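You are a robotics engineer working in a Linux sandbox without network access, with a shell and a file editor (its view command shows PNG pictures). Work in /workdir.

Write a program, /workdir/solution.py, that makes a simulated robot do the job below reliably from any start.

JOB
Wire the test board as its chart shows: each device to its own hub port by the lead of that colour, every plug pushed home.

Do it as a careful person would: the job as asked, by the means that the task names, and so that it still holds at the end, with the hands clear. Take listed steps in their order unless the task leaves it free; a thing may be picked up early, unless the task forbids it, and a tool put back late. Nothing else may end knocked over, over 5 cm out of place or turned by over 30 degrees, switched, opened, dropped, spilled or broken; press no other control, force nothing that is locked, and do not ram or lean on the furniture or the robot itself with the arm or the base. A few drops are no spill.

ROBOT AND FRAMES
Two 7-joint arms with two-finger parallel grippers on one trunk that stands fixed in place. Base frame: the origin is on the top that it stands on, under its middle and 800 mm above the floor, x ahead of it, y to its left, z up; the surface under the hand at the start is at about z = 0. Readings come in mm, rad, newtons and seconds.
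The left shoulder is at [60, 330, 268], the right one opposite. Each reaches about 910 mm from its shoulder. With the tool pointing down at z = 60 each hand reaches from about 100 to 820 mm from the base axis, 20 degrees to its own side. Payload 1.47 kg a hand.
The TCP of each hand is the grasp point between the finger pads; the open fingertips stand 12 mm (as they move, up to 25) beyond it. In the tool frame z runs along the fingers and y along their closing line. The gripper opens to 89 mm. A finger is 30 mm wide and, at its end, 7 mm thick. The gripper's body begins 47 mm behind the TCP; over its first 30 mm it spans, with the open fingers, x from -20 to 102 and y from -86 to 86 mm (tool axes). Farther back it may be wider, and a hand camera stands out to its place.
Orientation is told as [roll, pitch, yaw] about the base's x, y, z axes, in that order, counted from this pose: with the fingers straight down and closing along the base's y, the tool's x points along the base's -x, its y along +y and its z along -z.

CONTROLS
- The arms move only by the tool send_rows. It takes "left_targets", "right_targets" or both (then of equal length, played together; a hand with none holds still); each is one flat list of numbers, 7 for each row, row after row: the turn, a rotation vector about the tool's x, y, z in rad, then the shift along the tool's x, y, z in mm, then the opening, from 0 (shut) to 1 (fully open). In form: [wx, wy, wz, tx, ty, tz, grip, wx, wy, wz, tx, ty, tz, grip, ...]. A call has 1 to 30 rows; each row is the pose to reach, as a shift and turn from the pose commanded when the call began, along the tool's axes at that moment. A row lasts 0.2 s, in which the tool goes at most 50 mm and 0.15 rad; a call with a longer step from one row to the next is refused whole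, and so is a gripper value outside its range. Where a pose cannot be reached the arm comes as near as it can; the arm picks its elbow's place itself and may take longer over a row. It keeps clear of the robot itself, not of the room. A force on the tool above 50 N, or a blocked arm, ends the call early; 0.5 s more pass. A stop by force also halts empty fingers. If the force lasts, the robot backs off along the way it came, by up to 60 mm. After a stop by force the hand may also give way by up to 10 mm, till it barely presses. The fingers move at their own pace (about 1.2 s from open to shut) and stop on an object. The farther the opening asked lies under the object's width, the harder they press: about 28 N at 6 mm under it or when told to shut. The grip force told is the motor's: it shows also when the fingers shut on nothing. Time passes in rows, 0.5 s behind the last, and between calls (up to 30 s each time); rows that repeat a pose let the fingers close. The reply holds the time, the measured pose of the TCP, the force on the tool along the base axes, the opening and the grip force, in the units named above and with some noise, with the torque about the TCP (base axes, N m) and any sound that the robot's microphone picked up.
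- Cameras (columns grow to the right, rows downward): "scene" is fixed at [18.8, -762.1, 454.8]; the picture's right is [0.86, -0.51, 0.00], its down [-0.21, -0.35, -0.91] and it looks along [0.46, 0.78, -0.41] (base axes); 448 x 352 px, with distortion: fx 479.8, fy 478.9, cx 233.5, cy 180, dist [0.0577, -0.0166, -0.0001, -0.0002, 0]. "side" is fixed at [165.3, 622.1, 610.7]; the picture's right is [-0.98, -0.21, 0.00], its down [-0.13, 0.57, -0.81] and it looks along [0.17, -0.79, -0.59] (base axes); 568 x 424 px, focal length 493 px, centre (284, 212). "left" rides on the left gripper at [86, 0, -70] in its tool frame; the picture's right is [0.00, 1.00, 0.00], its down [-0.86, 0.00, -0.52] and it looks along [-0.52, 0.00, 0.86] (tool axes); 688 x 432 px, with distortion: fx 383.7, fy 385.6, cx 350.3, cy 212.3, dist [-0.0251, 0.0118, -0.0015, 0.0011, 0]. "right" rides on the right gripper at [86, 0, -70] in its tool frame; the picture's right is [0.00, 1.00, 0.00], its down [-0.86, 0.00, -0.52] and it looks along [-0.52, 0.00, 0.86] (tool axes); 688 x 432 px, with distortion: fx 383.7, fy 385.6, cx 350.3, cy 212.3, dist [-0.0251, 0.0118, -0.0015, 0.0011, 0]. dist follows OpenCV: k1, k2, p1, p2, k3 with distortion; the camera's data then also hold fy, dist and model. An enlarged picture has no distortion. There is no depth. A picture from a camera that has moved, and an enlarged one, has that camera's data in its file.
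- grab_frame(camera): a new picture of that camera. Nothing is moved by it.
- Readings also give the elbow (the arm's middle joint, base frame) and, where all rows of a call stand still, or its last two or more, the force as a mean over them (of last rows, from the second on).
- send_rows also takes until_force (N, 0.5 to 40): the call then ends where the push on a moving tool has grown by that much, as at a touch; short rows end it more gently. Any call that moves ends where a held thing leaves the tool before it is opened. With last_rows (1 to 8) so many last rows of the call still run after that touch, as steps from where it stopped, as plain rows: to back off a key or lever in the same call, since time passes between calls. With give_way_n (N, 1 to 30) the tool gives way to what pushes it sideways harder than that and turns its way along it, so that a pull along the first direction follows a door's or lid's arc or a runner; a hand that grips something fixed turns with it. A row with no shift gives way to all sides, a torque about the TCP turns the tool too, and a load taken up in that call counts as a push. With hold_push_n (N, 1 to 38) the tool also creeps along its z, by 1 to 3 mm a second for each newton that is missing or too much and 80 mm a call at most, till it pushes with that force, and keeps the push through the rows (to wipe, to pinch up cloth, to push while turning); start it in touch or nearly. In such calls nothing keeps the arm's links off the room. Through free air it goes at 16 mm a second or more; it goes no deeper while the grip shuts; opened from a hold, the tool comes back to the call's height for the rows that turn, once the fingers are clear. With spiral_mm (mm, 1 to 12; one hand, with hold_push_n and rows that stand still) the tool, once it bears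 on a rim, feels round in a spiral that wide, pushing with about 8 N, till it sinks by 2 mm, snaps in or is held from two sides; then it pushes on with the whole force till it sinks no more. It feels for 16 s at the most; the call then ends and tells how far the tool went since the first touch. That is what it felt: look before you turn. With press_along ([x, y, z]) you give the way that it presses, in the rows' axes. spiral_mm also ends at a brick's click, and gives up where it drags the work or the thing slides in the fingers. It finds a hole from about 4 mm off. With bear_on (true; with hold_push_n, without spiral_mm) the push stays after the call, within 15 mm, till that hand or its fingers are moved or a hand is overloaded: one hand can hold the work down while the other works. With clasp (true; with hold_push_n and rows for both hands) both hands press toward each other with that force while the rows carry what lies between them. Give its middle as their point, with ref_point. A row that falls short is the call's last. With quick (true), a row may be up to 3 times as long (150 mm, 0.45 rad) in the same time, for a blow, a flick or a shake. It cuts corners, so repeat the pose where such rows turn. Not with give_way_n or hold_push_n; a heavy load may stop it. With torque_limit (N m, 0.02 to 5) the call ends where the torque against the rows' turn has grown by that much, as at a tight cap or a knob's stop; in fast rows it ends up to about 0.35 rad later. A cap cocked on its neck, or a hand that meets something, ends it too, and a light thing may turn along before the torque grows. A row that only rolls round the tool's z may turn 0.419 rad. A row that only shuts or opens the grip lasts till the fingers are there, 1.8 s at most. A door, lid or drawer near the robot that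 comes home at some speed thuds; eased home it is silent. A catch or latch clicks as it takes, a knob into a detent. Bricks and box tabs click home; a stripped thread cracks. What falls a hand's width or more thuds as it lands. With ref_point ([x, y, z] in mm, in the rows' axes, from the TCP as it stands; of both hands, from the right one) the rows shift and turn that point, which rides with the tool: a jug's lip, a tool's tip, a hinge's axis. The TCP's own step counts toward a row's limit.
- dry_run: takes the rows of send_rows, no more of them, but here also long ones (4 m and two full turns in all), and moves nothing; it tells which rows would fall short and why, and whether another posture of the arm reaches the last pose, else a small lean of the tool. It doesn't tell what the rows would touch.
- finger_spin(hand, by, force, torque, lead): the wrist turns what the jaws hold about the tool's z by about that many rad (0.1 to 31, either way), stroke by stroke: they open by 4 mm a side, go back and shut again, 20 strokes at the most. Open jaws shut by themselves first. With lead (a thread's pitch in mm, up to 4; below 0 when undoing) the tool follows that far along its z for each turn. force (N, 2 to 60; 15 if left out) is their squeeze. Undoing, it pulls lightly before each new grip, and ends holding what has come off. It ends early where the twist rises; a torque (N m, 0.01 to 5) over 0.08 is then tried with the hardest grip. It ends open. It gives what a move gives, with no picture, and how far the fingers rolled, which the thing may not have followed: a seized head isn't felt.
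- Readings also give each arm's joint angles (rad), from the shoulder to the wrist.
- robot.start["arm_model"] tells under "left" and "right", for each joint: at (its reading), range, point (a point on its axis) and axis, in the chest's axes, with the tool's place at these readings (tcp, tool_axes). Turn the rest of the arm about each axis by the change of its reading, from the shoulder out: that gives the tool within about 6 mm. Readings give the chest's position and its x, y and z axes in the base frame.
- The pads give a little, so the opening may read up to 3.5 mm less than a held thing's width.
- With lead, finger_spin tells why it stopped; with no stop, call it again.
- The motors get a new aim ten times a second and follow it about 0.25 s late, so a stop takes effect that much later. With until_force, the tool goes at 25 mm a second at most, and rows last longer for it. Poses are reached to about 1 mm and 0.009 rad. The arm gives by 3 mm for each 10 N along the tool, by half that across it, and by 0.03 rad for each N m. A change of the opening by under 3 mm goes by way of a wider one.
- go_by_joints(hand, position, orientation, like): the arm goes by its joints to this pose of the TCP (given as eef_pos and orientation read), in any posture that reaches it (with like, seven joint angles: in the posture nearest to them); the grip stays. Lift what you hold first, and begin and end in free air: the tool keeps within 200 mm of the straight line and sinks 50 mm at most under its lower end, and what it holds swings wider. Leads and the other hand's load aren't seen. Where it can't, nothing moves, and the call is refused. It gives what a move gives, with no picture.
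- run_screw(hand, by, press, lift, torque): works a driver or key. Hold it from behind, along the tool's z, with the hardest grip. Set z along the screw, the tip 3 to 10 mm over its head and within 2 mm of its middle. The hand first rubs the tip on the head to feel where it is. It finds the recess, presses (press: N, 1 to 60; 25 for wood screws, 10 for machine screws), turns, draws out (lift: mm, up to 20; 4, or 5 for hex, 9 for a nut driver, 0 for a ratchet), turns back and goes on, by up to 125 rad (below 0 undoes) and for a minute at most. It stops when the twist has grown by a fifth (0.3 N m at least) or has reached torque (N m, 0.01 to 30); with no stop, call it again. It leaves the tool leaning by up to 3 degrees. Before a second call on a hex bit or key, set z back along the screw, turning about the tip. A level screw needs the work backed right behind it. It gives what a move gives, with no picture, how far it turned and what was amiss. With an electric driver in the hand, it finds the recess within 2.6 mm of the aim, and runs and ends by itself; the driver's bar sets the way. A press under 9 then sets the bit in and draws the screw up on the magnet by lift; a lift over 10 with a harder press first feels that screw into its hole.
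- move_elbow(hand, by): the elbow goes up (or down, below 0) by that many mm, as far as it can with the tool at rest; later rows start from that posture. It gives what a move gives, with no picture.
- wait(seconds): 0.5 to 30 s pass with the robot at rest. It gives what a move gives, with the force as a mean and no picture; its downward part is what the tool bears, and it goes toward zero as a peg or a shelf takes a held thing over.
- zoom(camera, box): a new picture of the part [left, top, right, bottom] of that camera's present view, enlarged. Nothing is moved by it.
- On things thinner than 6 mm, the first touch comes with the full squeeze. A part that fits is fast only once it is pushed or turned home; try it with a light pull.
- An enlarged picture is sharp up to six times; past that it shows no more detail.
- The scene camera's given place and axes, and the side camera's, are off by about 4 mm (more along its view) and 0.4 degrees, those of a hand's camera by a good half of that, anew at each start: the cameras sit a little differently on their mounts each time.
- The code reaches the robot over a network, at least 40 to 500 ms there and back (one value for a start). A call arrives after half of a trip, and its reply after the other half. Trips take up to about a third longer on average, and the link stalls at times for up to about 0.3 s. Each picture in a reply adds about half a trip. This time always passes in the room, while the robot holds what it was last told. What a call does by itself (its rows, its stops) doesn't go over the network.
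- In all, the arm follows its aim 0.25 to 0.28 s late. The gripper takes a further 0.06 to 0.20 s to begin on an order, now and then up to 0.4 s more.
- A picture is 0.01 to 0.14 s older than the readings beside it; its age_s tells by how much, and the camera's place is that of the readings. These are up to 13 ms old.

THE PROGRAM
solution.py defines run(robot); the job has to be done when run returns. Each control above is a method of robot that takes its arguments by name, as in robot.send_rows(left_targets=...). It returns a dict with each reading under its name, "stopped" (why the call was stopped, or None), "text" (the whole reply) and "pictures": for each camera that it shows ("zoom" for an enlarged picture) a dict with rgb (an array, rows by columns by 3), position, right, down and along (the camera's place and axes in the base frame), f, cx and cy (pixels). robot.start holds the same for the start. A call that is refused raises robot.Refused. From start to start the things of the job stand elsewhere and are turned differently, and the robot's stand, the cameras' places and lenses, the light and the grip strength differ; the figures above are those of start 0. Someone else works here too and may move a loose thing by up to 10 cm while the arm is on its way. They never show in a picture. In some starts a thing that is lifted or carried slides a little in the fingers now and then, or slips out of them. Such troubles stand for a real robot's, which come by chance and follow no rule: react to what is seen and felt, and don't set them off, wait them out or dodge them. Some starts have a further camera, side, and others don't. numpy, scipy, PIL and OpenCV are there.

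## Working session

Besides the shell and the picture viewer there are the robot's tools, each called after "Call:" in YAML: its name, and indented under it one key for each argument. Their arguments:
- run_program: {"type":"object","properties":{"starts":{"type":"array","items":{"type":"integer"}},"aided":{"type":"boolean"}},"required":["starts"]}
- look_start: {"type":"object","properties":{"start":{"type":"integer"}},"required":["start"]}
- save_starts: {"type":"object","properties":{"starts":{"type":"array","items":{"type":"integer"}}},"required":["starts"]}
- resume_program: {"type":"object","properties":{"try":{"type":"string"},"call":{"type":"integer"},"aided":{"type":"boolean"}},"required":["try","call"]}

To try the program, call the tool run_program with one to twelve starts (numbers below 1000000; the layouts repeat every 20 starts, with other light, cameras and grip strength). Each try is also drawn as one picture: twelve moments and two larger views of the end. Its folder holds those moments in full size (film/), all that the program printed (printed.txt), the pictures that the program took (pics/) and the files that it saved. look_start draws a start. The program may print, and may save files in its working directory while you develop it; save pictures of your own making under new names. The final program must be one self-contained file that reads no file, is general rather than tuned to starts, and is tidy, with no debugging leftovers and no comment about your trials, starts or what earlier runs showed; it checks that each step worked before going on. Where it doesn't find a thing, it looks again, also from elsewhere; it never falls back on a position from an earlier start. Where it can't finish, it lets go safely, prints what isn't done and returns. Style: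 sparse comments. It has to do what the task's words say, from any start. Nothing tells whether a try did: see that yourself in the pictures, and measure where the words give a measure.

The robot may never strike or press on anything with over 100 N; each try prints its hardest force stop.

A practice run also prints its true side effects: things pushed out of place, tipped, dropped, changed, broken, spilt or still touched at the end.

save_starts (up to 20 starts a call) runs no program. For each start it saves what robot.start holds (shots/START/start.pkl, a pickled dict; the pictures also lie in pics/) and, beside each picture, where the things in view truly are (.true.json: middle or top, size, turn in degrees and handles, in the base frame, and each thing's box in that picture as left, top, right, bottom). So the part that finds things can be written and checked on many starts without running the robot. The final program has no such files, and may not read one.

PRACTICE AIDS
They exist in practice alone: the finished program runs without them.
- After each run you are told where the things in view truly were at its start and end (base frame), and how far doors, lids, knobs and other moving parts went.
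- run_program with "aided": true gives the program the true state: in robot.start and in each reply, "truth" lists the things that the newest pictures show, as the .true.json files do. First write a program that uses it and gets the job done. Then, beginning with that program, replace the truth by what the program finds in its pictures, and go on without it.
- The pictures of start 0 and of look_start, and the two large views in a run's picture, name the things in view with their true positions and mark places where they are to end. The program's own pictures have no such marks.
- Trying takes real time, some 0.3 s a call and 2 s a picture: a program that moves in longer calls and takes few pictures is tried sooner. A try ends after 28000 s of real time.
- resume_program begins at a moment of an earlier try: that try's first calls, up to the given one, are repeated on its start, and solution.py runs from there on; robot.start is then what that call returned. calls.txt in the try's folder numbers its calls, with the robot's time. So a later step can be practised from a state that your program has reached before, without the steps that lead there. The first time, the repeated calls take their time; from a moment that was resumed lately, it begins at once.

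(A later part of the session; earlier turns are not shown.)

View /workdir/v/m_side0.png

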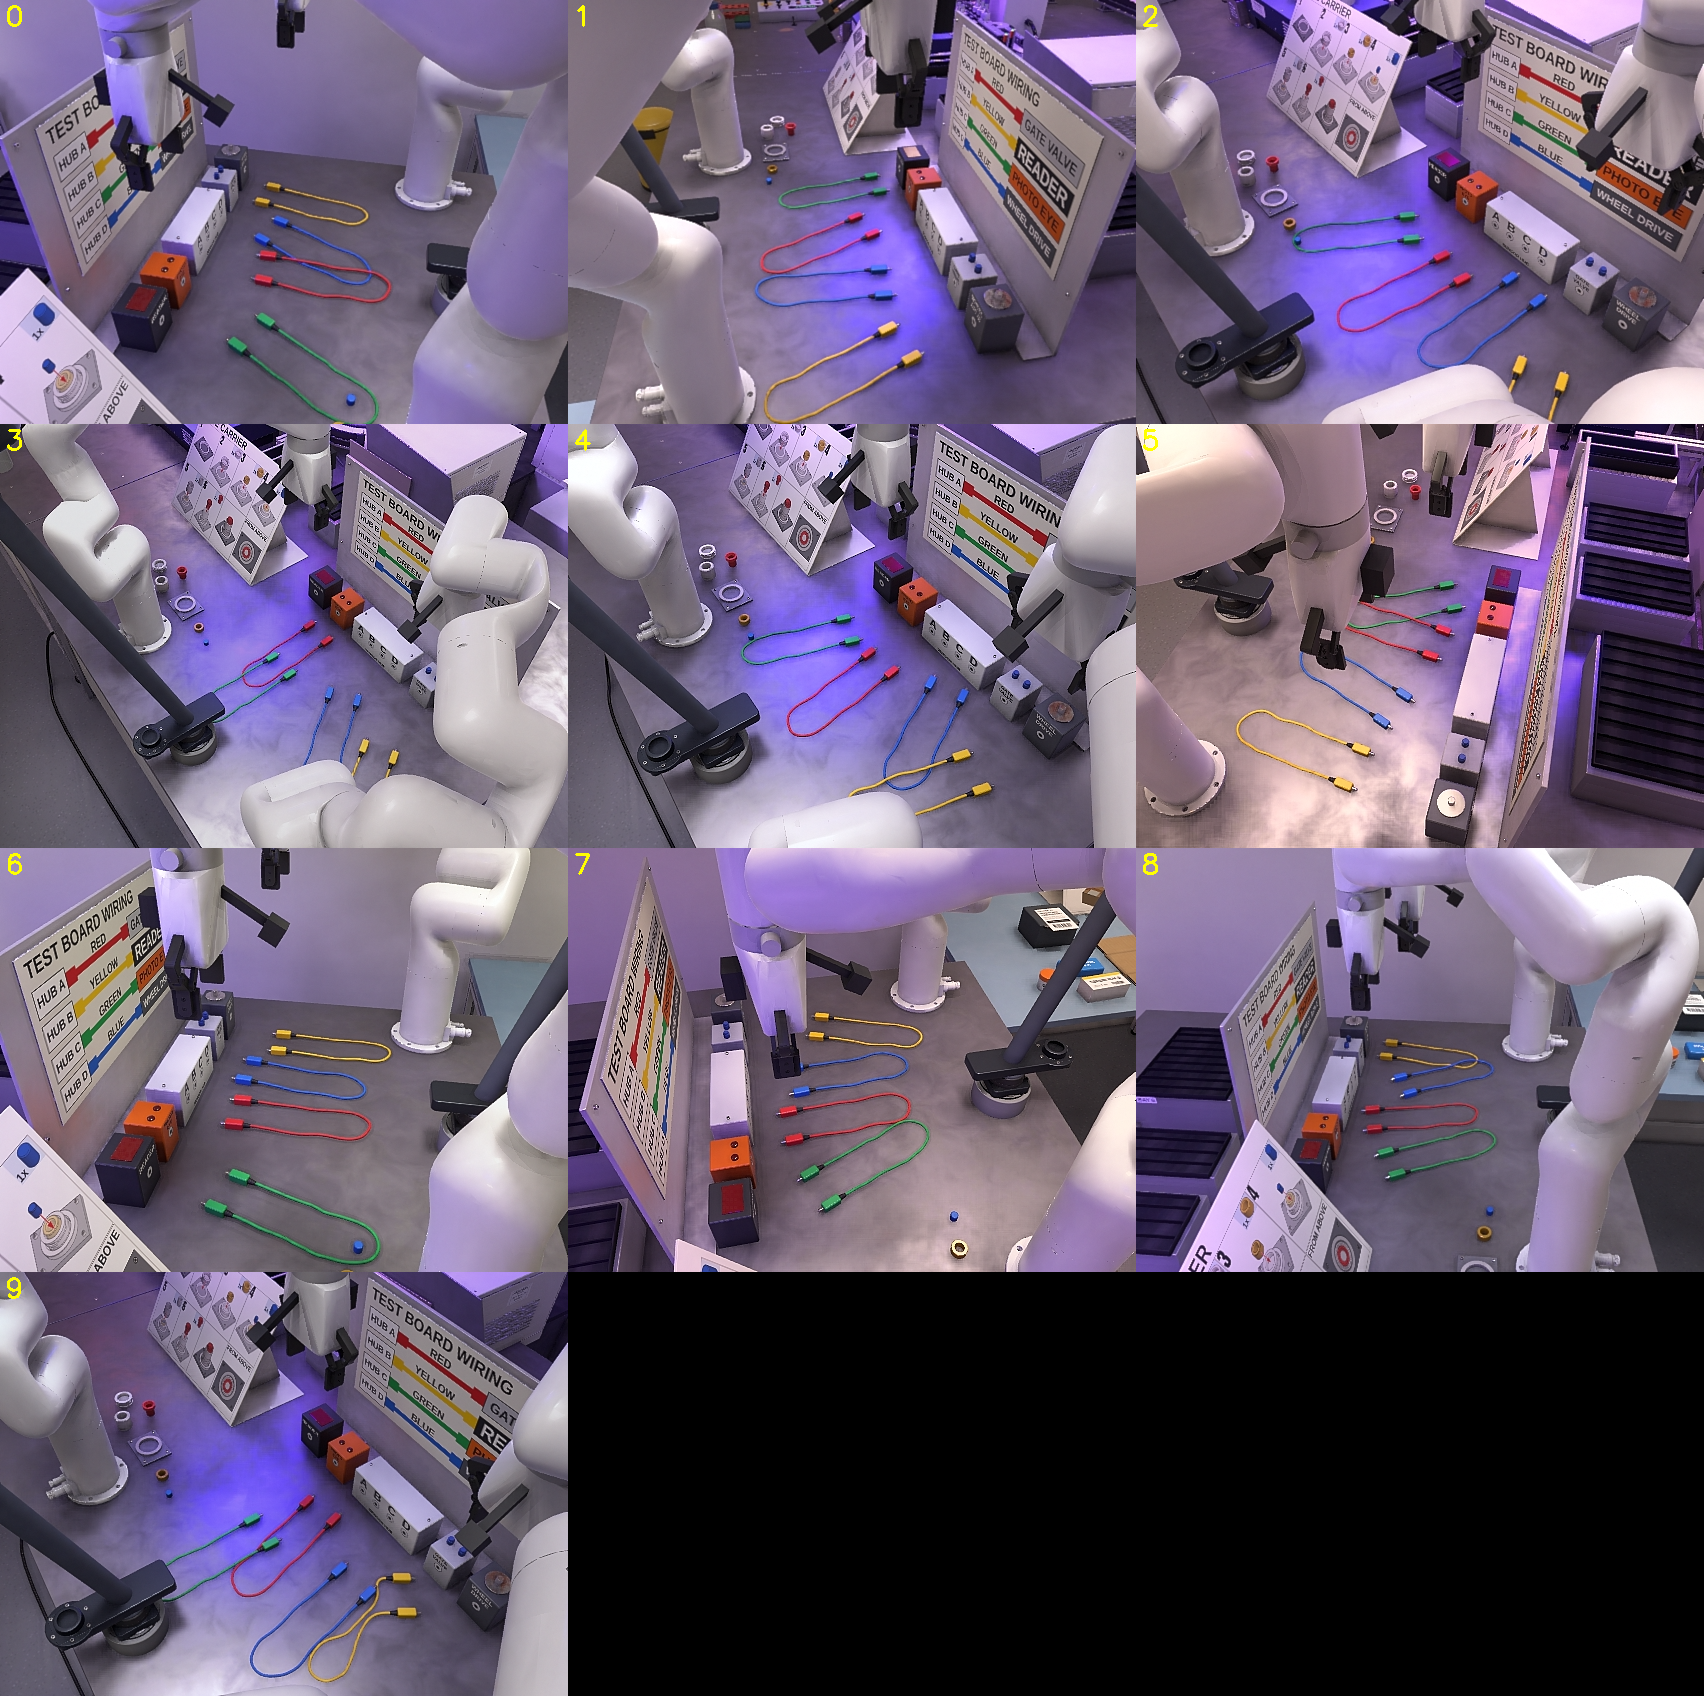

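View /workdir/v/m_side1.png

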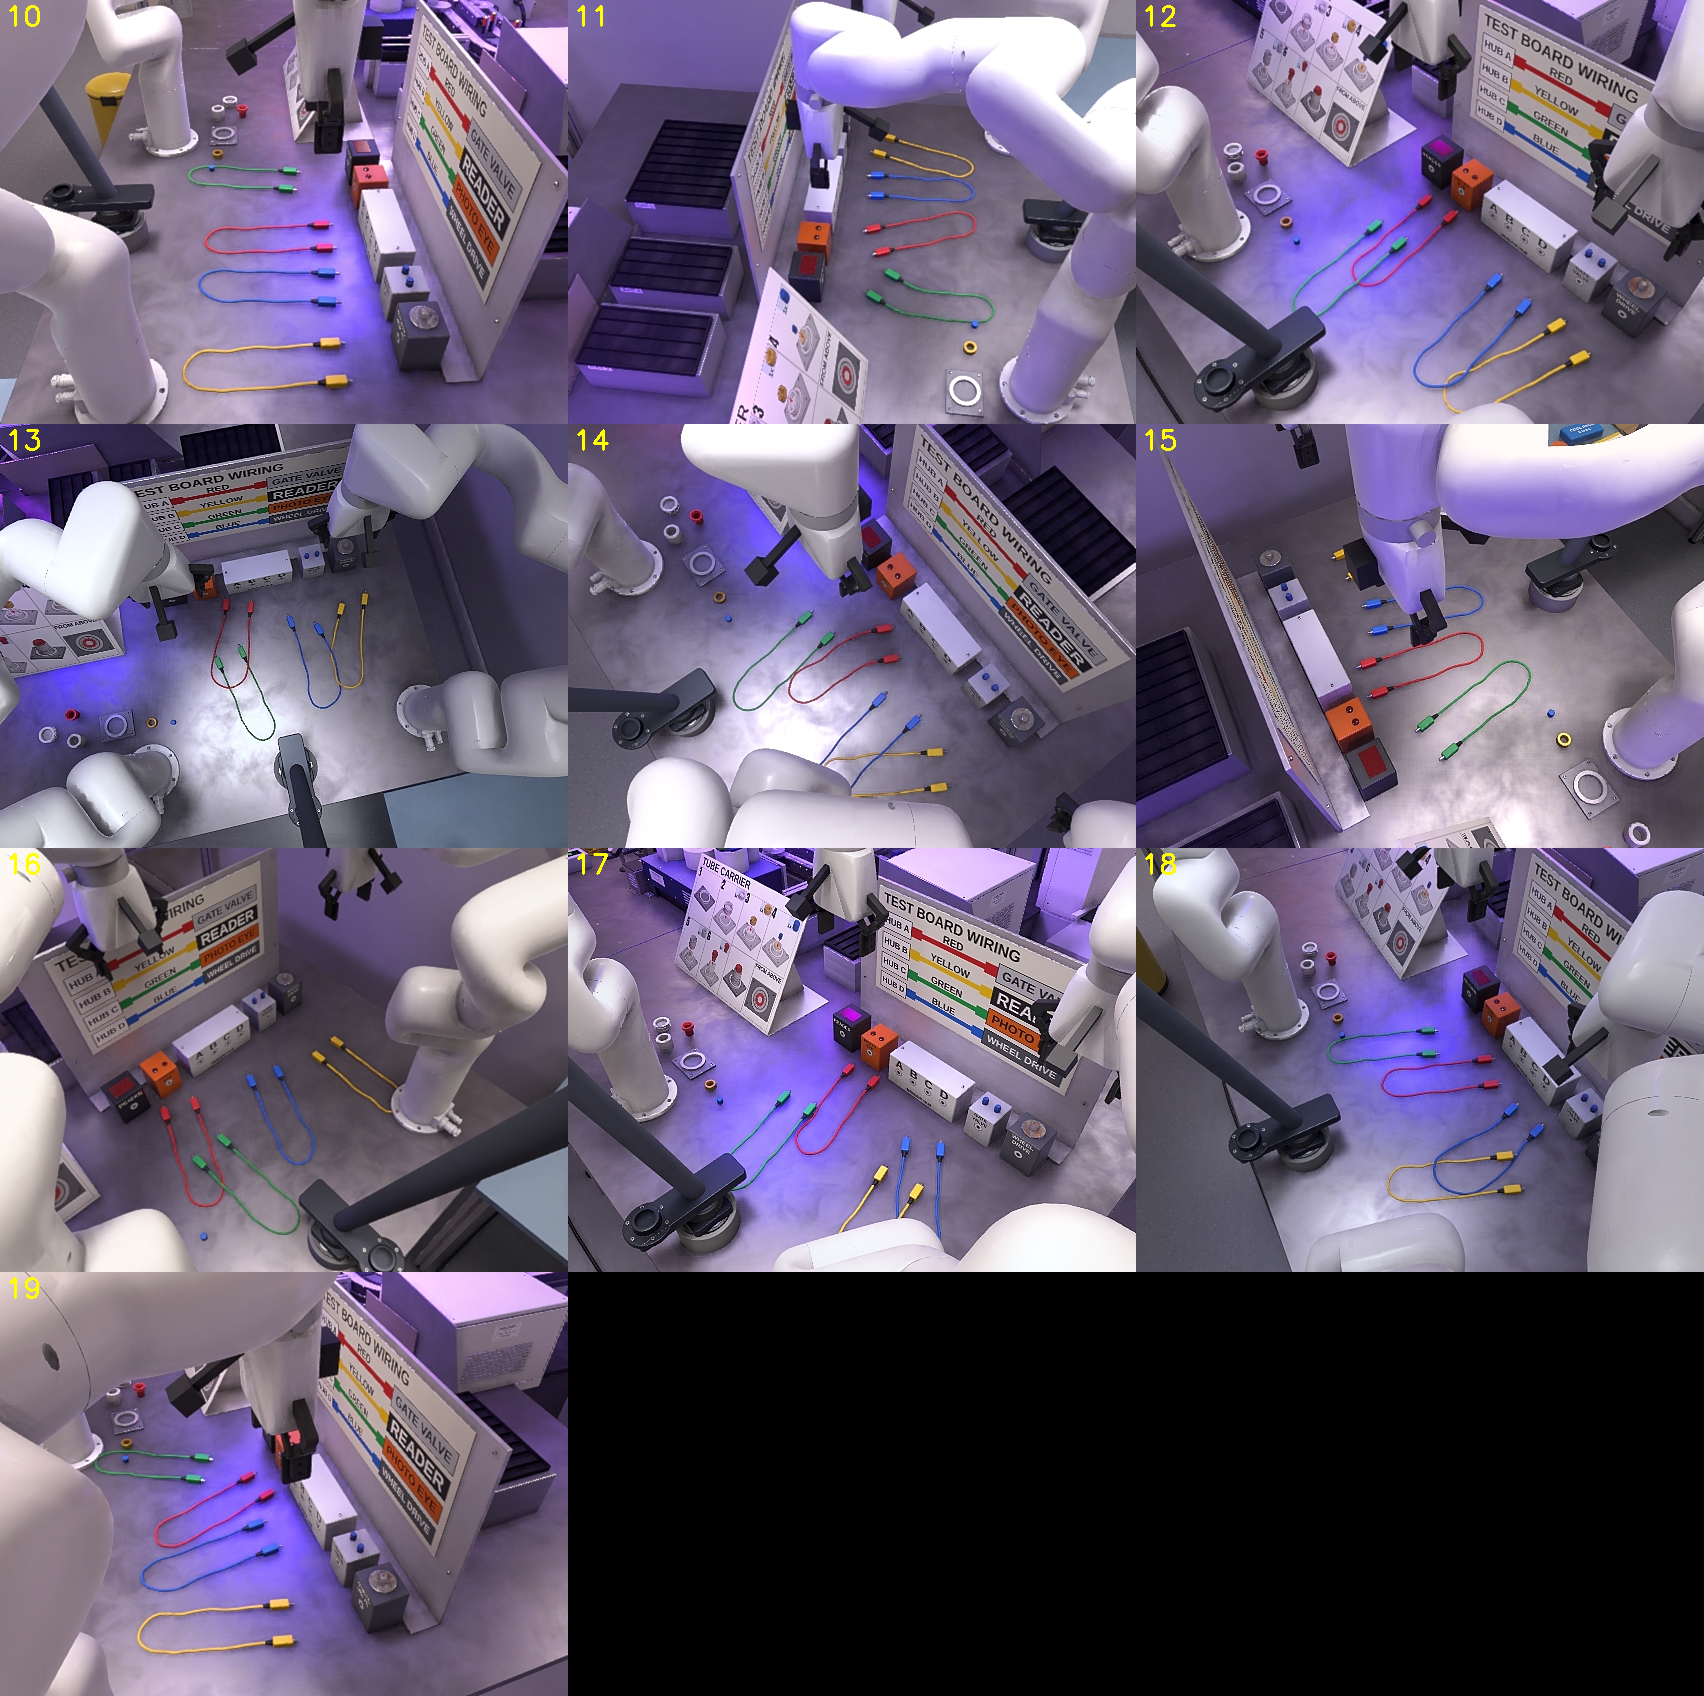

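View /workdir/v/m_right0.png

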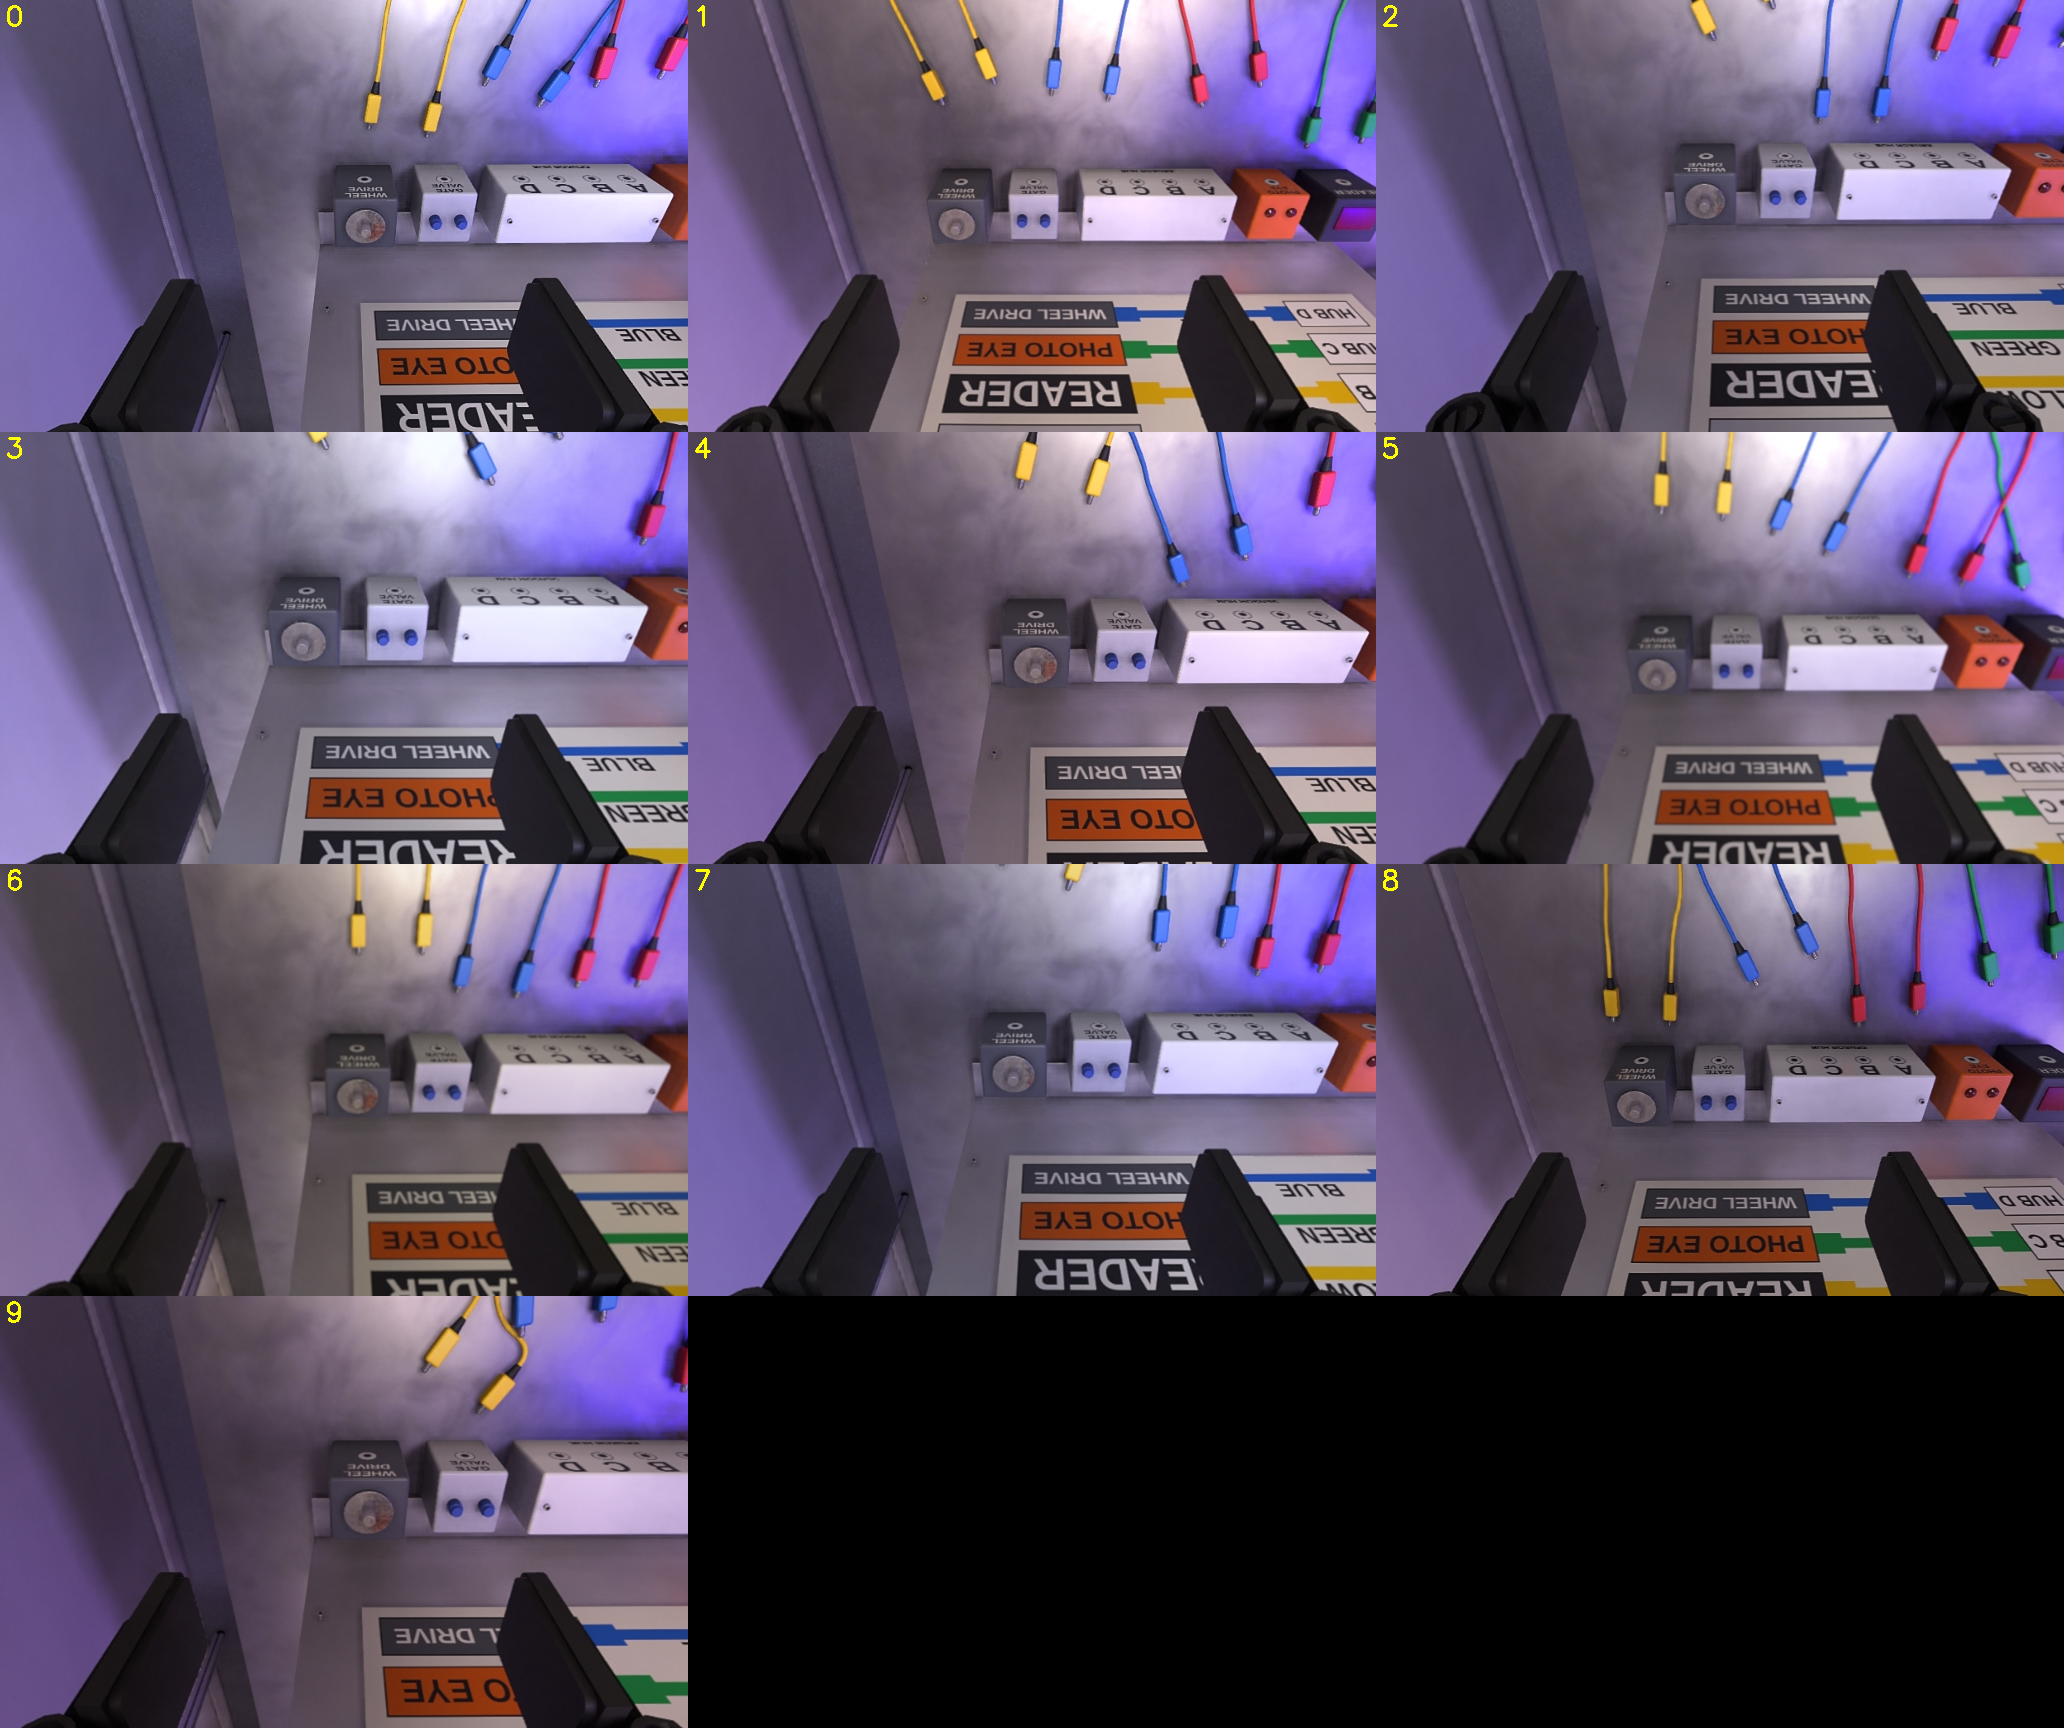

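View /workdir/v/m_scene0.png

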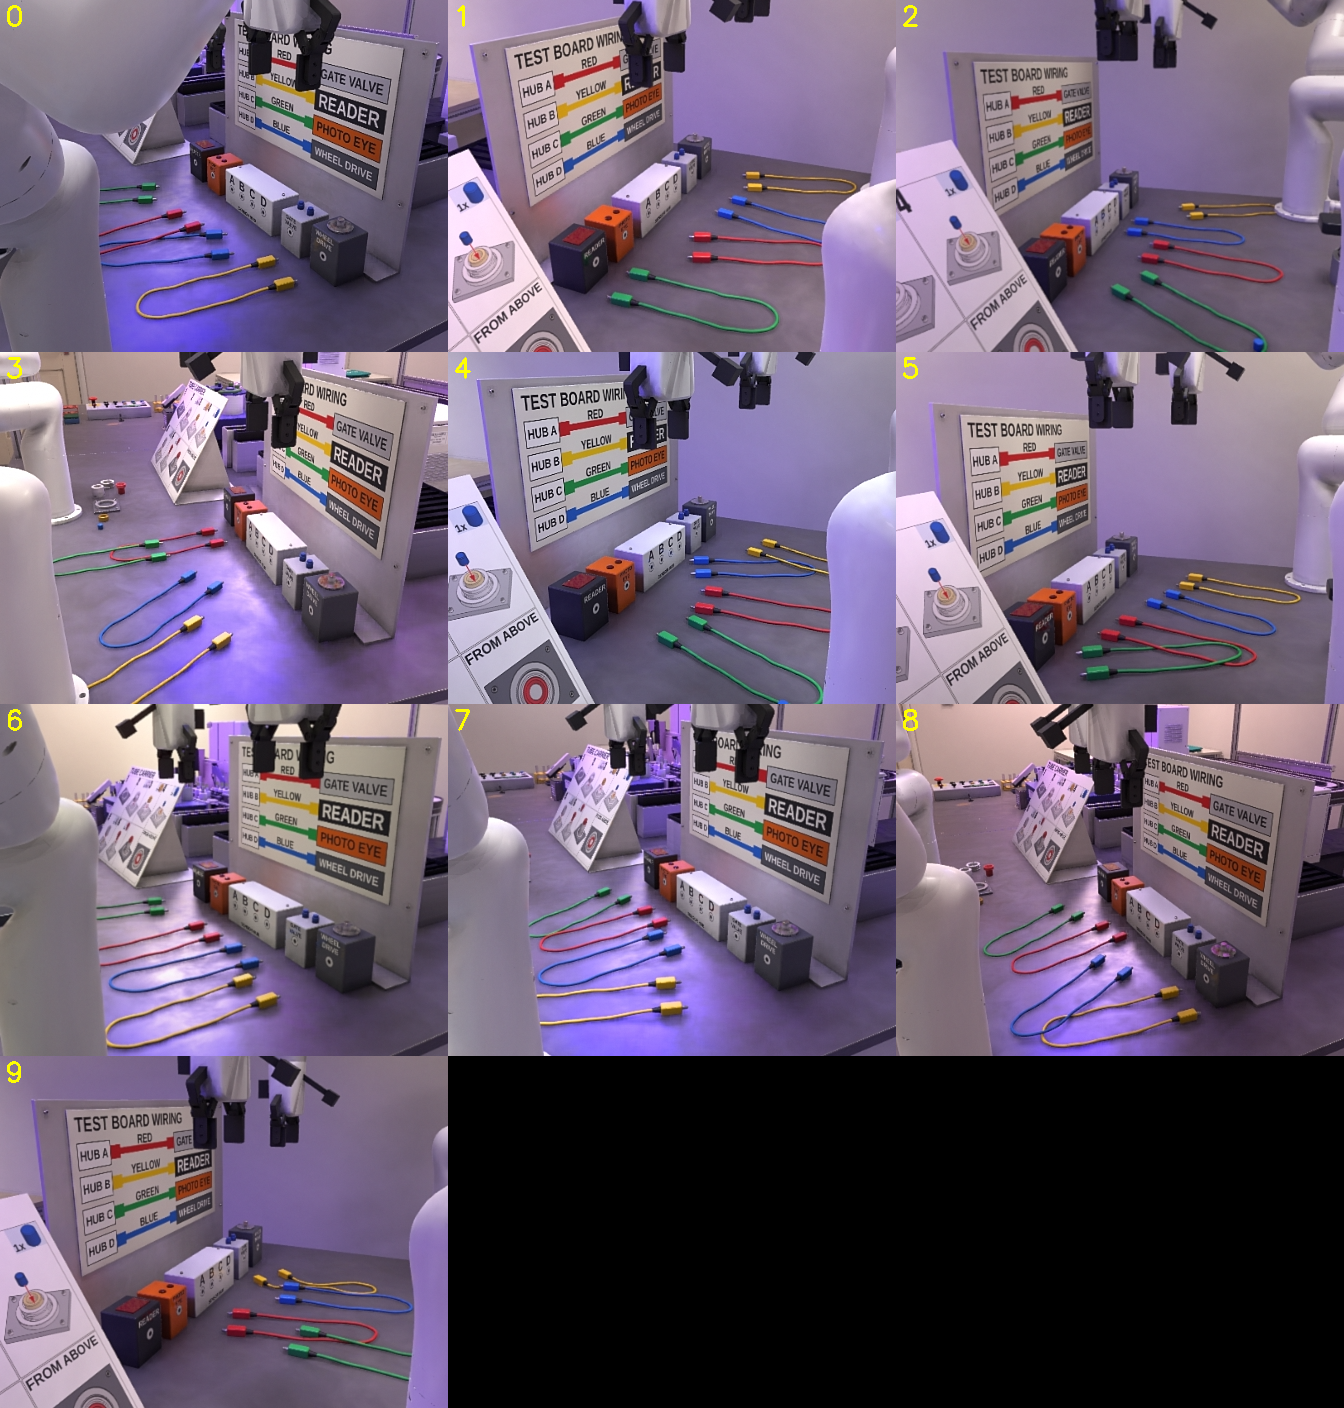

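```bash
cd /workdir; python3 - <<'E'
import json,pickle,glob
for i in range(20):
    T={}
    for f in glob.glob(f'shots/{i}/pics/*.true.json'):
        for t in json.load(open(f))['things']:
            T[(t['name'],tuple(t['centre']))]=t
    s=pickle.load(open(f'shots/{i}/start.pkl','rb'))
    print(i,s['left_eef_pos'],s['left_orientation'],s['right_eef_pos'],s['right_orientation'],s['chest position'],s['chest axes'][0])
    print('   ',' | '.join(f"{k[0][:3]} {k[1][0]:.0f},{k[1][1]:.0f},{k[1][2]:.0f} y{t['yaw']:.0f}" for k,t in sorted(T.items()) if 'plug' in k[0]))
    print('   ',[ (k[0],k[1]) for k,t in sorted(T.items()) if 'plug' not in k[0] and 'lead' not in k[0]])
E
```

```text
0 [451.1, 104.2, 280.1] [0.0, 0.0, 0.0] [355.0, -297.0, 340.0] [0.0, 0.0, 0.0] [-0.2, 0.0, 268.0] [1.0, -0.0004, 0.0]
    blu 342,-155,7 y-111 | blu 365,-91,7 y-117 | gre 308,106,7 y-118 | gre 338,163,7 y-118 | red 334,17,7 y-95 | red 342,-48,7 y-90 | yel 387,-277,7 y-98 | yel 396,-213,7 y-98
    [('blue chip capsule', (162.0, 215.0, 6.0))]
1 [382.1, 85.6, 320.6] [0.0, 0.0, 0.0] [340.0, -194.9, 370.2] [0.0, 0.0, -0.002] [-0.2, 0.1, 268.0] [1.0, -0.0004, 0.0]
    blu 339,-178,7 y-96 | blu 345,-114,7 y-96 | gre 395,191,7 y-84 | gre 401,127,7 y-84 | red 331,43,7 y-69 | red 354,-16,7 y-69 | yel 329,-251,7 y-69 | yel 351,-311,7 y-69
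    [('blue chip capsule', (162.0, 215.0, 6.0)), ('brass ballast ring', (172.0, 265.0, 6.0))]
2 [385.8, 66.8, 360.9] [0.0, 0.0, 0.0] [381.2, -262.1, 346.3] [0.0, 0.0, 0.0] [0.1, 0.0, 268.0] [1.0, -0.0004, 0.0]
    blu 404,-95,7 y-89 | blu 406,-159,7 y-89 | gre 330,88,7 y-120 | gre 362,143,7 y-120 | red 338,-45,7 y-96 | red 345,18,7 y-96 | yel 294,-228,7 y-64 | yel 322,-286,7 y-64
    [('blue chip capsule', (162.0, 215.0, 6.0))]
3 [374.2, 115.5, 367.6] [0.0, 0.0, 0.0] [393.7, -243.3, 314.0] [0.0, 0.0, -0.002] [0.1, -0.0, 268.1] [1.0, -0.0004, 0.0]
    blu 306,-74,7 y-54 | blu 344,-126,7 y-54 | gre 261,84,8 y-90 | gre 265,20,7 y-89 | red 391,110,7 y-87 | red 395,46,7 y-87 | yel 282,-220,7 y-60 | yel 313,-276,7 y-60
    [('blue chip capsule', (162.0, 215.0, 6.0)), ('brass ballast ring', (172.0, 265.0, 6.0))]
4 [381.4, 88.7, 288.6] [0.0, 0.0, 0.0] [367.1, -282.2, 309.5] [-0.002, -0.002, -0.002] [0.0, -0.0, 268.1] [1.0, -0.0004, 0.0]
    blu 388,-84,7 y-63 | blu 417,-141,7 y-63 | gre 324,88,7 y-108 | gre 344,148,7 y-108 | red 332,41,7 y-82 | red 342,-22,7 y-82 | yel 319,-293,7 y-105 | yel 333,-229,7 y-105
    [('blue chip capsule', (162.0, 215.0, 6.0)), ('brass ballast ring', (172.0, 265.0, 6.0))]
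5 [385.4, 70.0, 343.0] [0.0, 0.0, 0.0] [332.2, -207.4, 349.4] [0.0, 0.0, 0.0] [0.2, -0.0, 267.9] [1.0, -0.0004, 0.0]
    blu 334,-153,7 y-111 | blu 357,-93,7 y-111 | gre 369,180,7 y-63 | gre 399,123,7 y-61 | red 381,0,7 y-97 | red 391,64,8 y-100 | yel 309,-276,7 y-97 | yel 317,-212,7 y-97
    [('blue chip capsule', (162.0, 215.0, 6.0))]
6 [379.9, 95.0, 290.1] [0.0, 0.0, 0.0] [357.6, -293.6, 330.0] [0.0, 0.0, 0.0] [-0.1, -0.1, 268.0] [1.0, -0.0004, 0.0]
    blu 381,-177,7 y-95 | blu 387,-113,7 y-95 | gre 337,124,7 y-106 | gre 355,186,7 y-106 | red 374,10,7 y-89 | red 375,-54,7 y-89 | yel 341,-221,7 y-89 | yel 342,-285,7 y-89
    [('blue chip capsule', (162.0, 215.0, 6.0))]
7 [382.0, 85.1, 289.6] [0.0, 0.0, 0.0] [382.4, -260.5, 330.7] [0.0, 0.0, -0.002] [-0.1, -0.0, 268.0] [1.0, -0.0004, 0.0]
    blu 359,-79,7 y-86 | blu 363,-143,7 y-86 | gre 341,158,7 y-66 | gre 367,99,7 y-66 | red 384,28,7 y-87 | red 388,-36,7 y-87 | yel 289,-288,7 y-109 | yel 309,-227,7 y-109
    [('blue chip capsule', (162.0, 215.0, 6.0)), ('brass ballast ring', (172.0, 265.0, 6.0))]
8 [389.5, 39.0, 334.4] [0.0, 0.0, 0.0] [340.4, -193.3, 339.6] [0.0, 0.0, 0.0] [0.0, -0.0, 268.1] [1.0, -0.0004, 0.0]
    blu 332,-111,7 y-59 | blu 360,-170,7 y-62 | gre 331,141,7 y-63 | gre 360,84,7 y-63 | red 392,17,7 y-78 | red 406,-46,7 y-78 | yel 398,-317,7 y-94 | yel 404,-254,7 y-96
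    [('blue chip capsule', (162.0, 215.0, 6.0))]
9 [384.8, 72.3, 311.7] [0.0, 0.0, 0.0] [403.5, -299.7, 281.1] [0.0, 0.0, 0.0] [0.2, 0.0, 268.1] [1.0, -0.0004, 0.0]
    blu 328,-100,7 y-80 | blu 339,-163,7 y-80 | gre 259,10,7 y-92 | gre 260,74,7 y-91 | red 367,51,7 y-76 | red 384,-11,7 y-75 | yel 371,-223,7 y-124 | yel 407,-170,7 y-124
    [('blue chip capsule', (162.0, 215.0, 6.0)), ('brass ballast ring', (172.0, 265.0, 6.0))]
10 [375.7, 109.9, 350.4] [0.0, 0.0, 0.0] [339.7, -195.1, 351.6] [0.0, 0.0, 0.0] [-0.1, 0.0, 268.1] [1.0, -0.0004, 0.0]
    blu 365,-184,7 y-97 | blu 372,-121,7 y-97 | gre 319,123,7 y-102 | gre 332,186,7 y-102 | red 376,-59,7 y-92 | red 378,5,7 y-92 | yel 358,-330,7 y-90 | yel 358,-266,7 y-90
    [('blue chip capsule', (161.0, 210.0, 6.0)), ('brass ballast ring', (172.0, 265.0, 6.0))]
11 [454.9, 84.5, 270.1] [0.0, 0.0, 0.0] [390.2, -249.0, 281.9] [0.0, 0.0, 0.0] [-0.1, 0.0, 268.1] [1.0, -0.0004, 0.0]
    blu 370,-94,7 y-86 | blu 375,-158,7 y-86 | gre 321,121,7 y-120 | gre 353,176,7 y-120 | red 346,63,7 y-68 | red 370,4,7 y-68 | yel 357,-292,7 y-106 | yel 375,-231,7 y-106
    [('blue chip capsule', (162.0, 215.0, 6.0)), ('brass ballast ring', (172.0, 265.0, 6.0))]
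12 [378.0, 102.6, 326.0] [0.0, 0.0, 0.0] [373.6, -273.3, 316.3] [-0.002, -0.002, -0.002] [0.0, -0.0, 268.1] [1.0, -0.0004, 0.0]
    blu 364,-162,7 y-83 | blu 366,-93,7 y-84 | gre 289,144,7 y-84 | gre 296,80,7 y-84 | red 404,129,7 y-83 | red 412,65,7 y-83 | yel 359,-281,7 y-107 | yel 377,-221,7 y-100
    [('blue chip capsule', (162.0, 215.0, 6.0)), ('brass ballast ring', (172.0, 265.0, 6.0))]
13 [361.1, 151.3, 316.3] [0.0, 0.0, 0.0] [420.1, -194.2, 284.9] [0.0, 0.0, 0.0] [-0.1, 0.1, 268.1] [1.0, -0.0004, 0.0]
    blu 311,-133,7 y-73 | blu 345,-67,7 y-81 | gre 280,132,7 y-77 | gre 294,69,7 y-77 | red 405,26,7 y-109 | red 426,87,7 y-109 | yel 351,-200,7 y-118 | yel 363,-267,7 y-112
    [('blue chip capsule', (162.0, 265.0, 6.0)), ('brass ballast ring', (172.0, 315.0, 6.0))]
14 [316.3, -49.4, 377.5] [0.0, 0.0, 0.0] [351.9, -535.6, 342.1] [0.0, 0.0, 0.0] [-0.1, 0.1, 268.0] [1.0, 0.0, 0.0]
    blu 309,-200,7 y-80 | blu 335,-273,7 y-83 | gre 288,25,7 y-80 | gre 299,-38,7 y-80 | red 377,-146,7 y-115 | red 404,-88,7 y-115 | yel 301,-394,7 y-119 | yel 335,-340,7 y-123
    [('blue chip capsule', (162.0, 115.0, 6.0))]
15 [380.5, 92.6, 342.3] [0.0, 0.0, 0.0] [384.3, -257.4, 335.9] [0.0, 0.0, 0.0] [-0.0, -0.0, 268.1] [1.0, -0.0004, 0.0]
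    blu 337,-145,7 y-104 | blu 353,-83,7 y-104 | gre 353,190,7 y-79 | gre 365,127,7 y-79 | red 403,-28,7 y-97 | red 411,35,7 y-97 | yel 338,-231,7 y-86 | yel 342,-295,7 y-86
    [('blue chip capsule', (162.0, 215.0, 6.0)), ('brass ballast ring', (172.0, 265.0, 6.0))]
16 [494.7, 4.7, 334.0] [0.0, 0.0, 0.0] [391.3, -421.3, 295.9] [0.0, 0.0, 0.0] [-0.0, -0.1, 268.0] [1.0, -0.0004, 0.0]
    blu 332,-171,7 y-111 | blu 355,-111,7 y-111 | gre 277,87,7 y-86 | gre 282,22,7 y-86 | red 392,14,7 y-110 | red 414,74,7 y-110 | yel 300,-268,7 y-89 | yel 301,-332,7 y-89
    []
17 [384.4, 74.6, 349.6] [0.0, 0.0, 0.0] [423.3, -331.9, 299.7] [0.0, 0.0, -0.001] [0.0, -0.1, 268.1] [1.0, -0.0004, 0.0]
    blu 346,-122,7 y-56 | blu 384,-174,7 y-55 | gre 257,130,7 y-75 | gre 274,68,7 y-75 | red 407,97,7 y-79 | red 419,34,7 y-79 | yel 267,-132,7 y-76 | yel 284,-200,7 y-78
    [('blue chip capsule', (162.0, 215.0, 6.0)), ('brass ballast ring', (172.0, 265.0, 6.0))]
18 [376.1, 109.1, 358.6] [0.0, 0.0, 0.0] [395.8, -240.0, 277.6] [0.0, 0.0, 0.0] [0.0, 0.2, 267.9] [1.0, -0.0004, 0.0]
    blu 381,-118,7 y-75 | blu 398,-180,7 y-75 | gre 305,80,7 y-117 | gre 334,137,7 y-117 | red 379,-48,7 y-111 | red 401,12,7 y-111 | yel 292,-252,7 y-112 | yel 315,-192,7 y-112
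    [('blue chip capsule', (162.0, 215.0, 6.0)), ('brass ballast ring', (172.0, 265.0, 6.0))]
19 [367.7, 135.0, 370.9] [0.0, 0.0, 0.0] [337.9, -198.2, 365.1] [0.0, 0.0, 0.0] [-0.2, 0.0, 268.0] [1.0, -0.0004, 0.0]
    blu 359,0,7 y-85 | blu 365,-64,7 y-85 | gre 281,157,7 y-119 | gre 312,213,7 y-119 | red 383,124,7 y-72 | red 402,64,7 y-72 | yel 326,-235,7 y-105 | yel 343,-174,7 y-105
    [('blue chip capsule', (162.0, 265.0, 6.0))]
```

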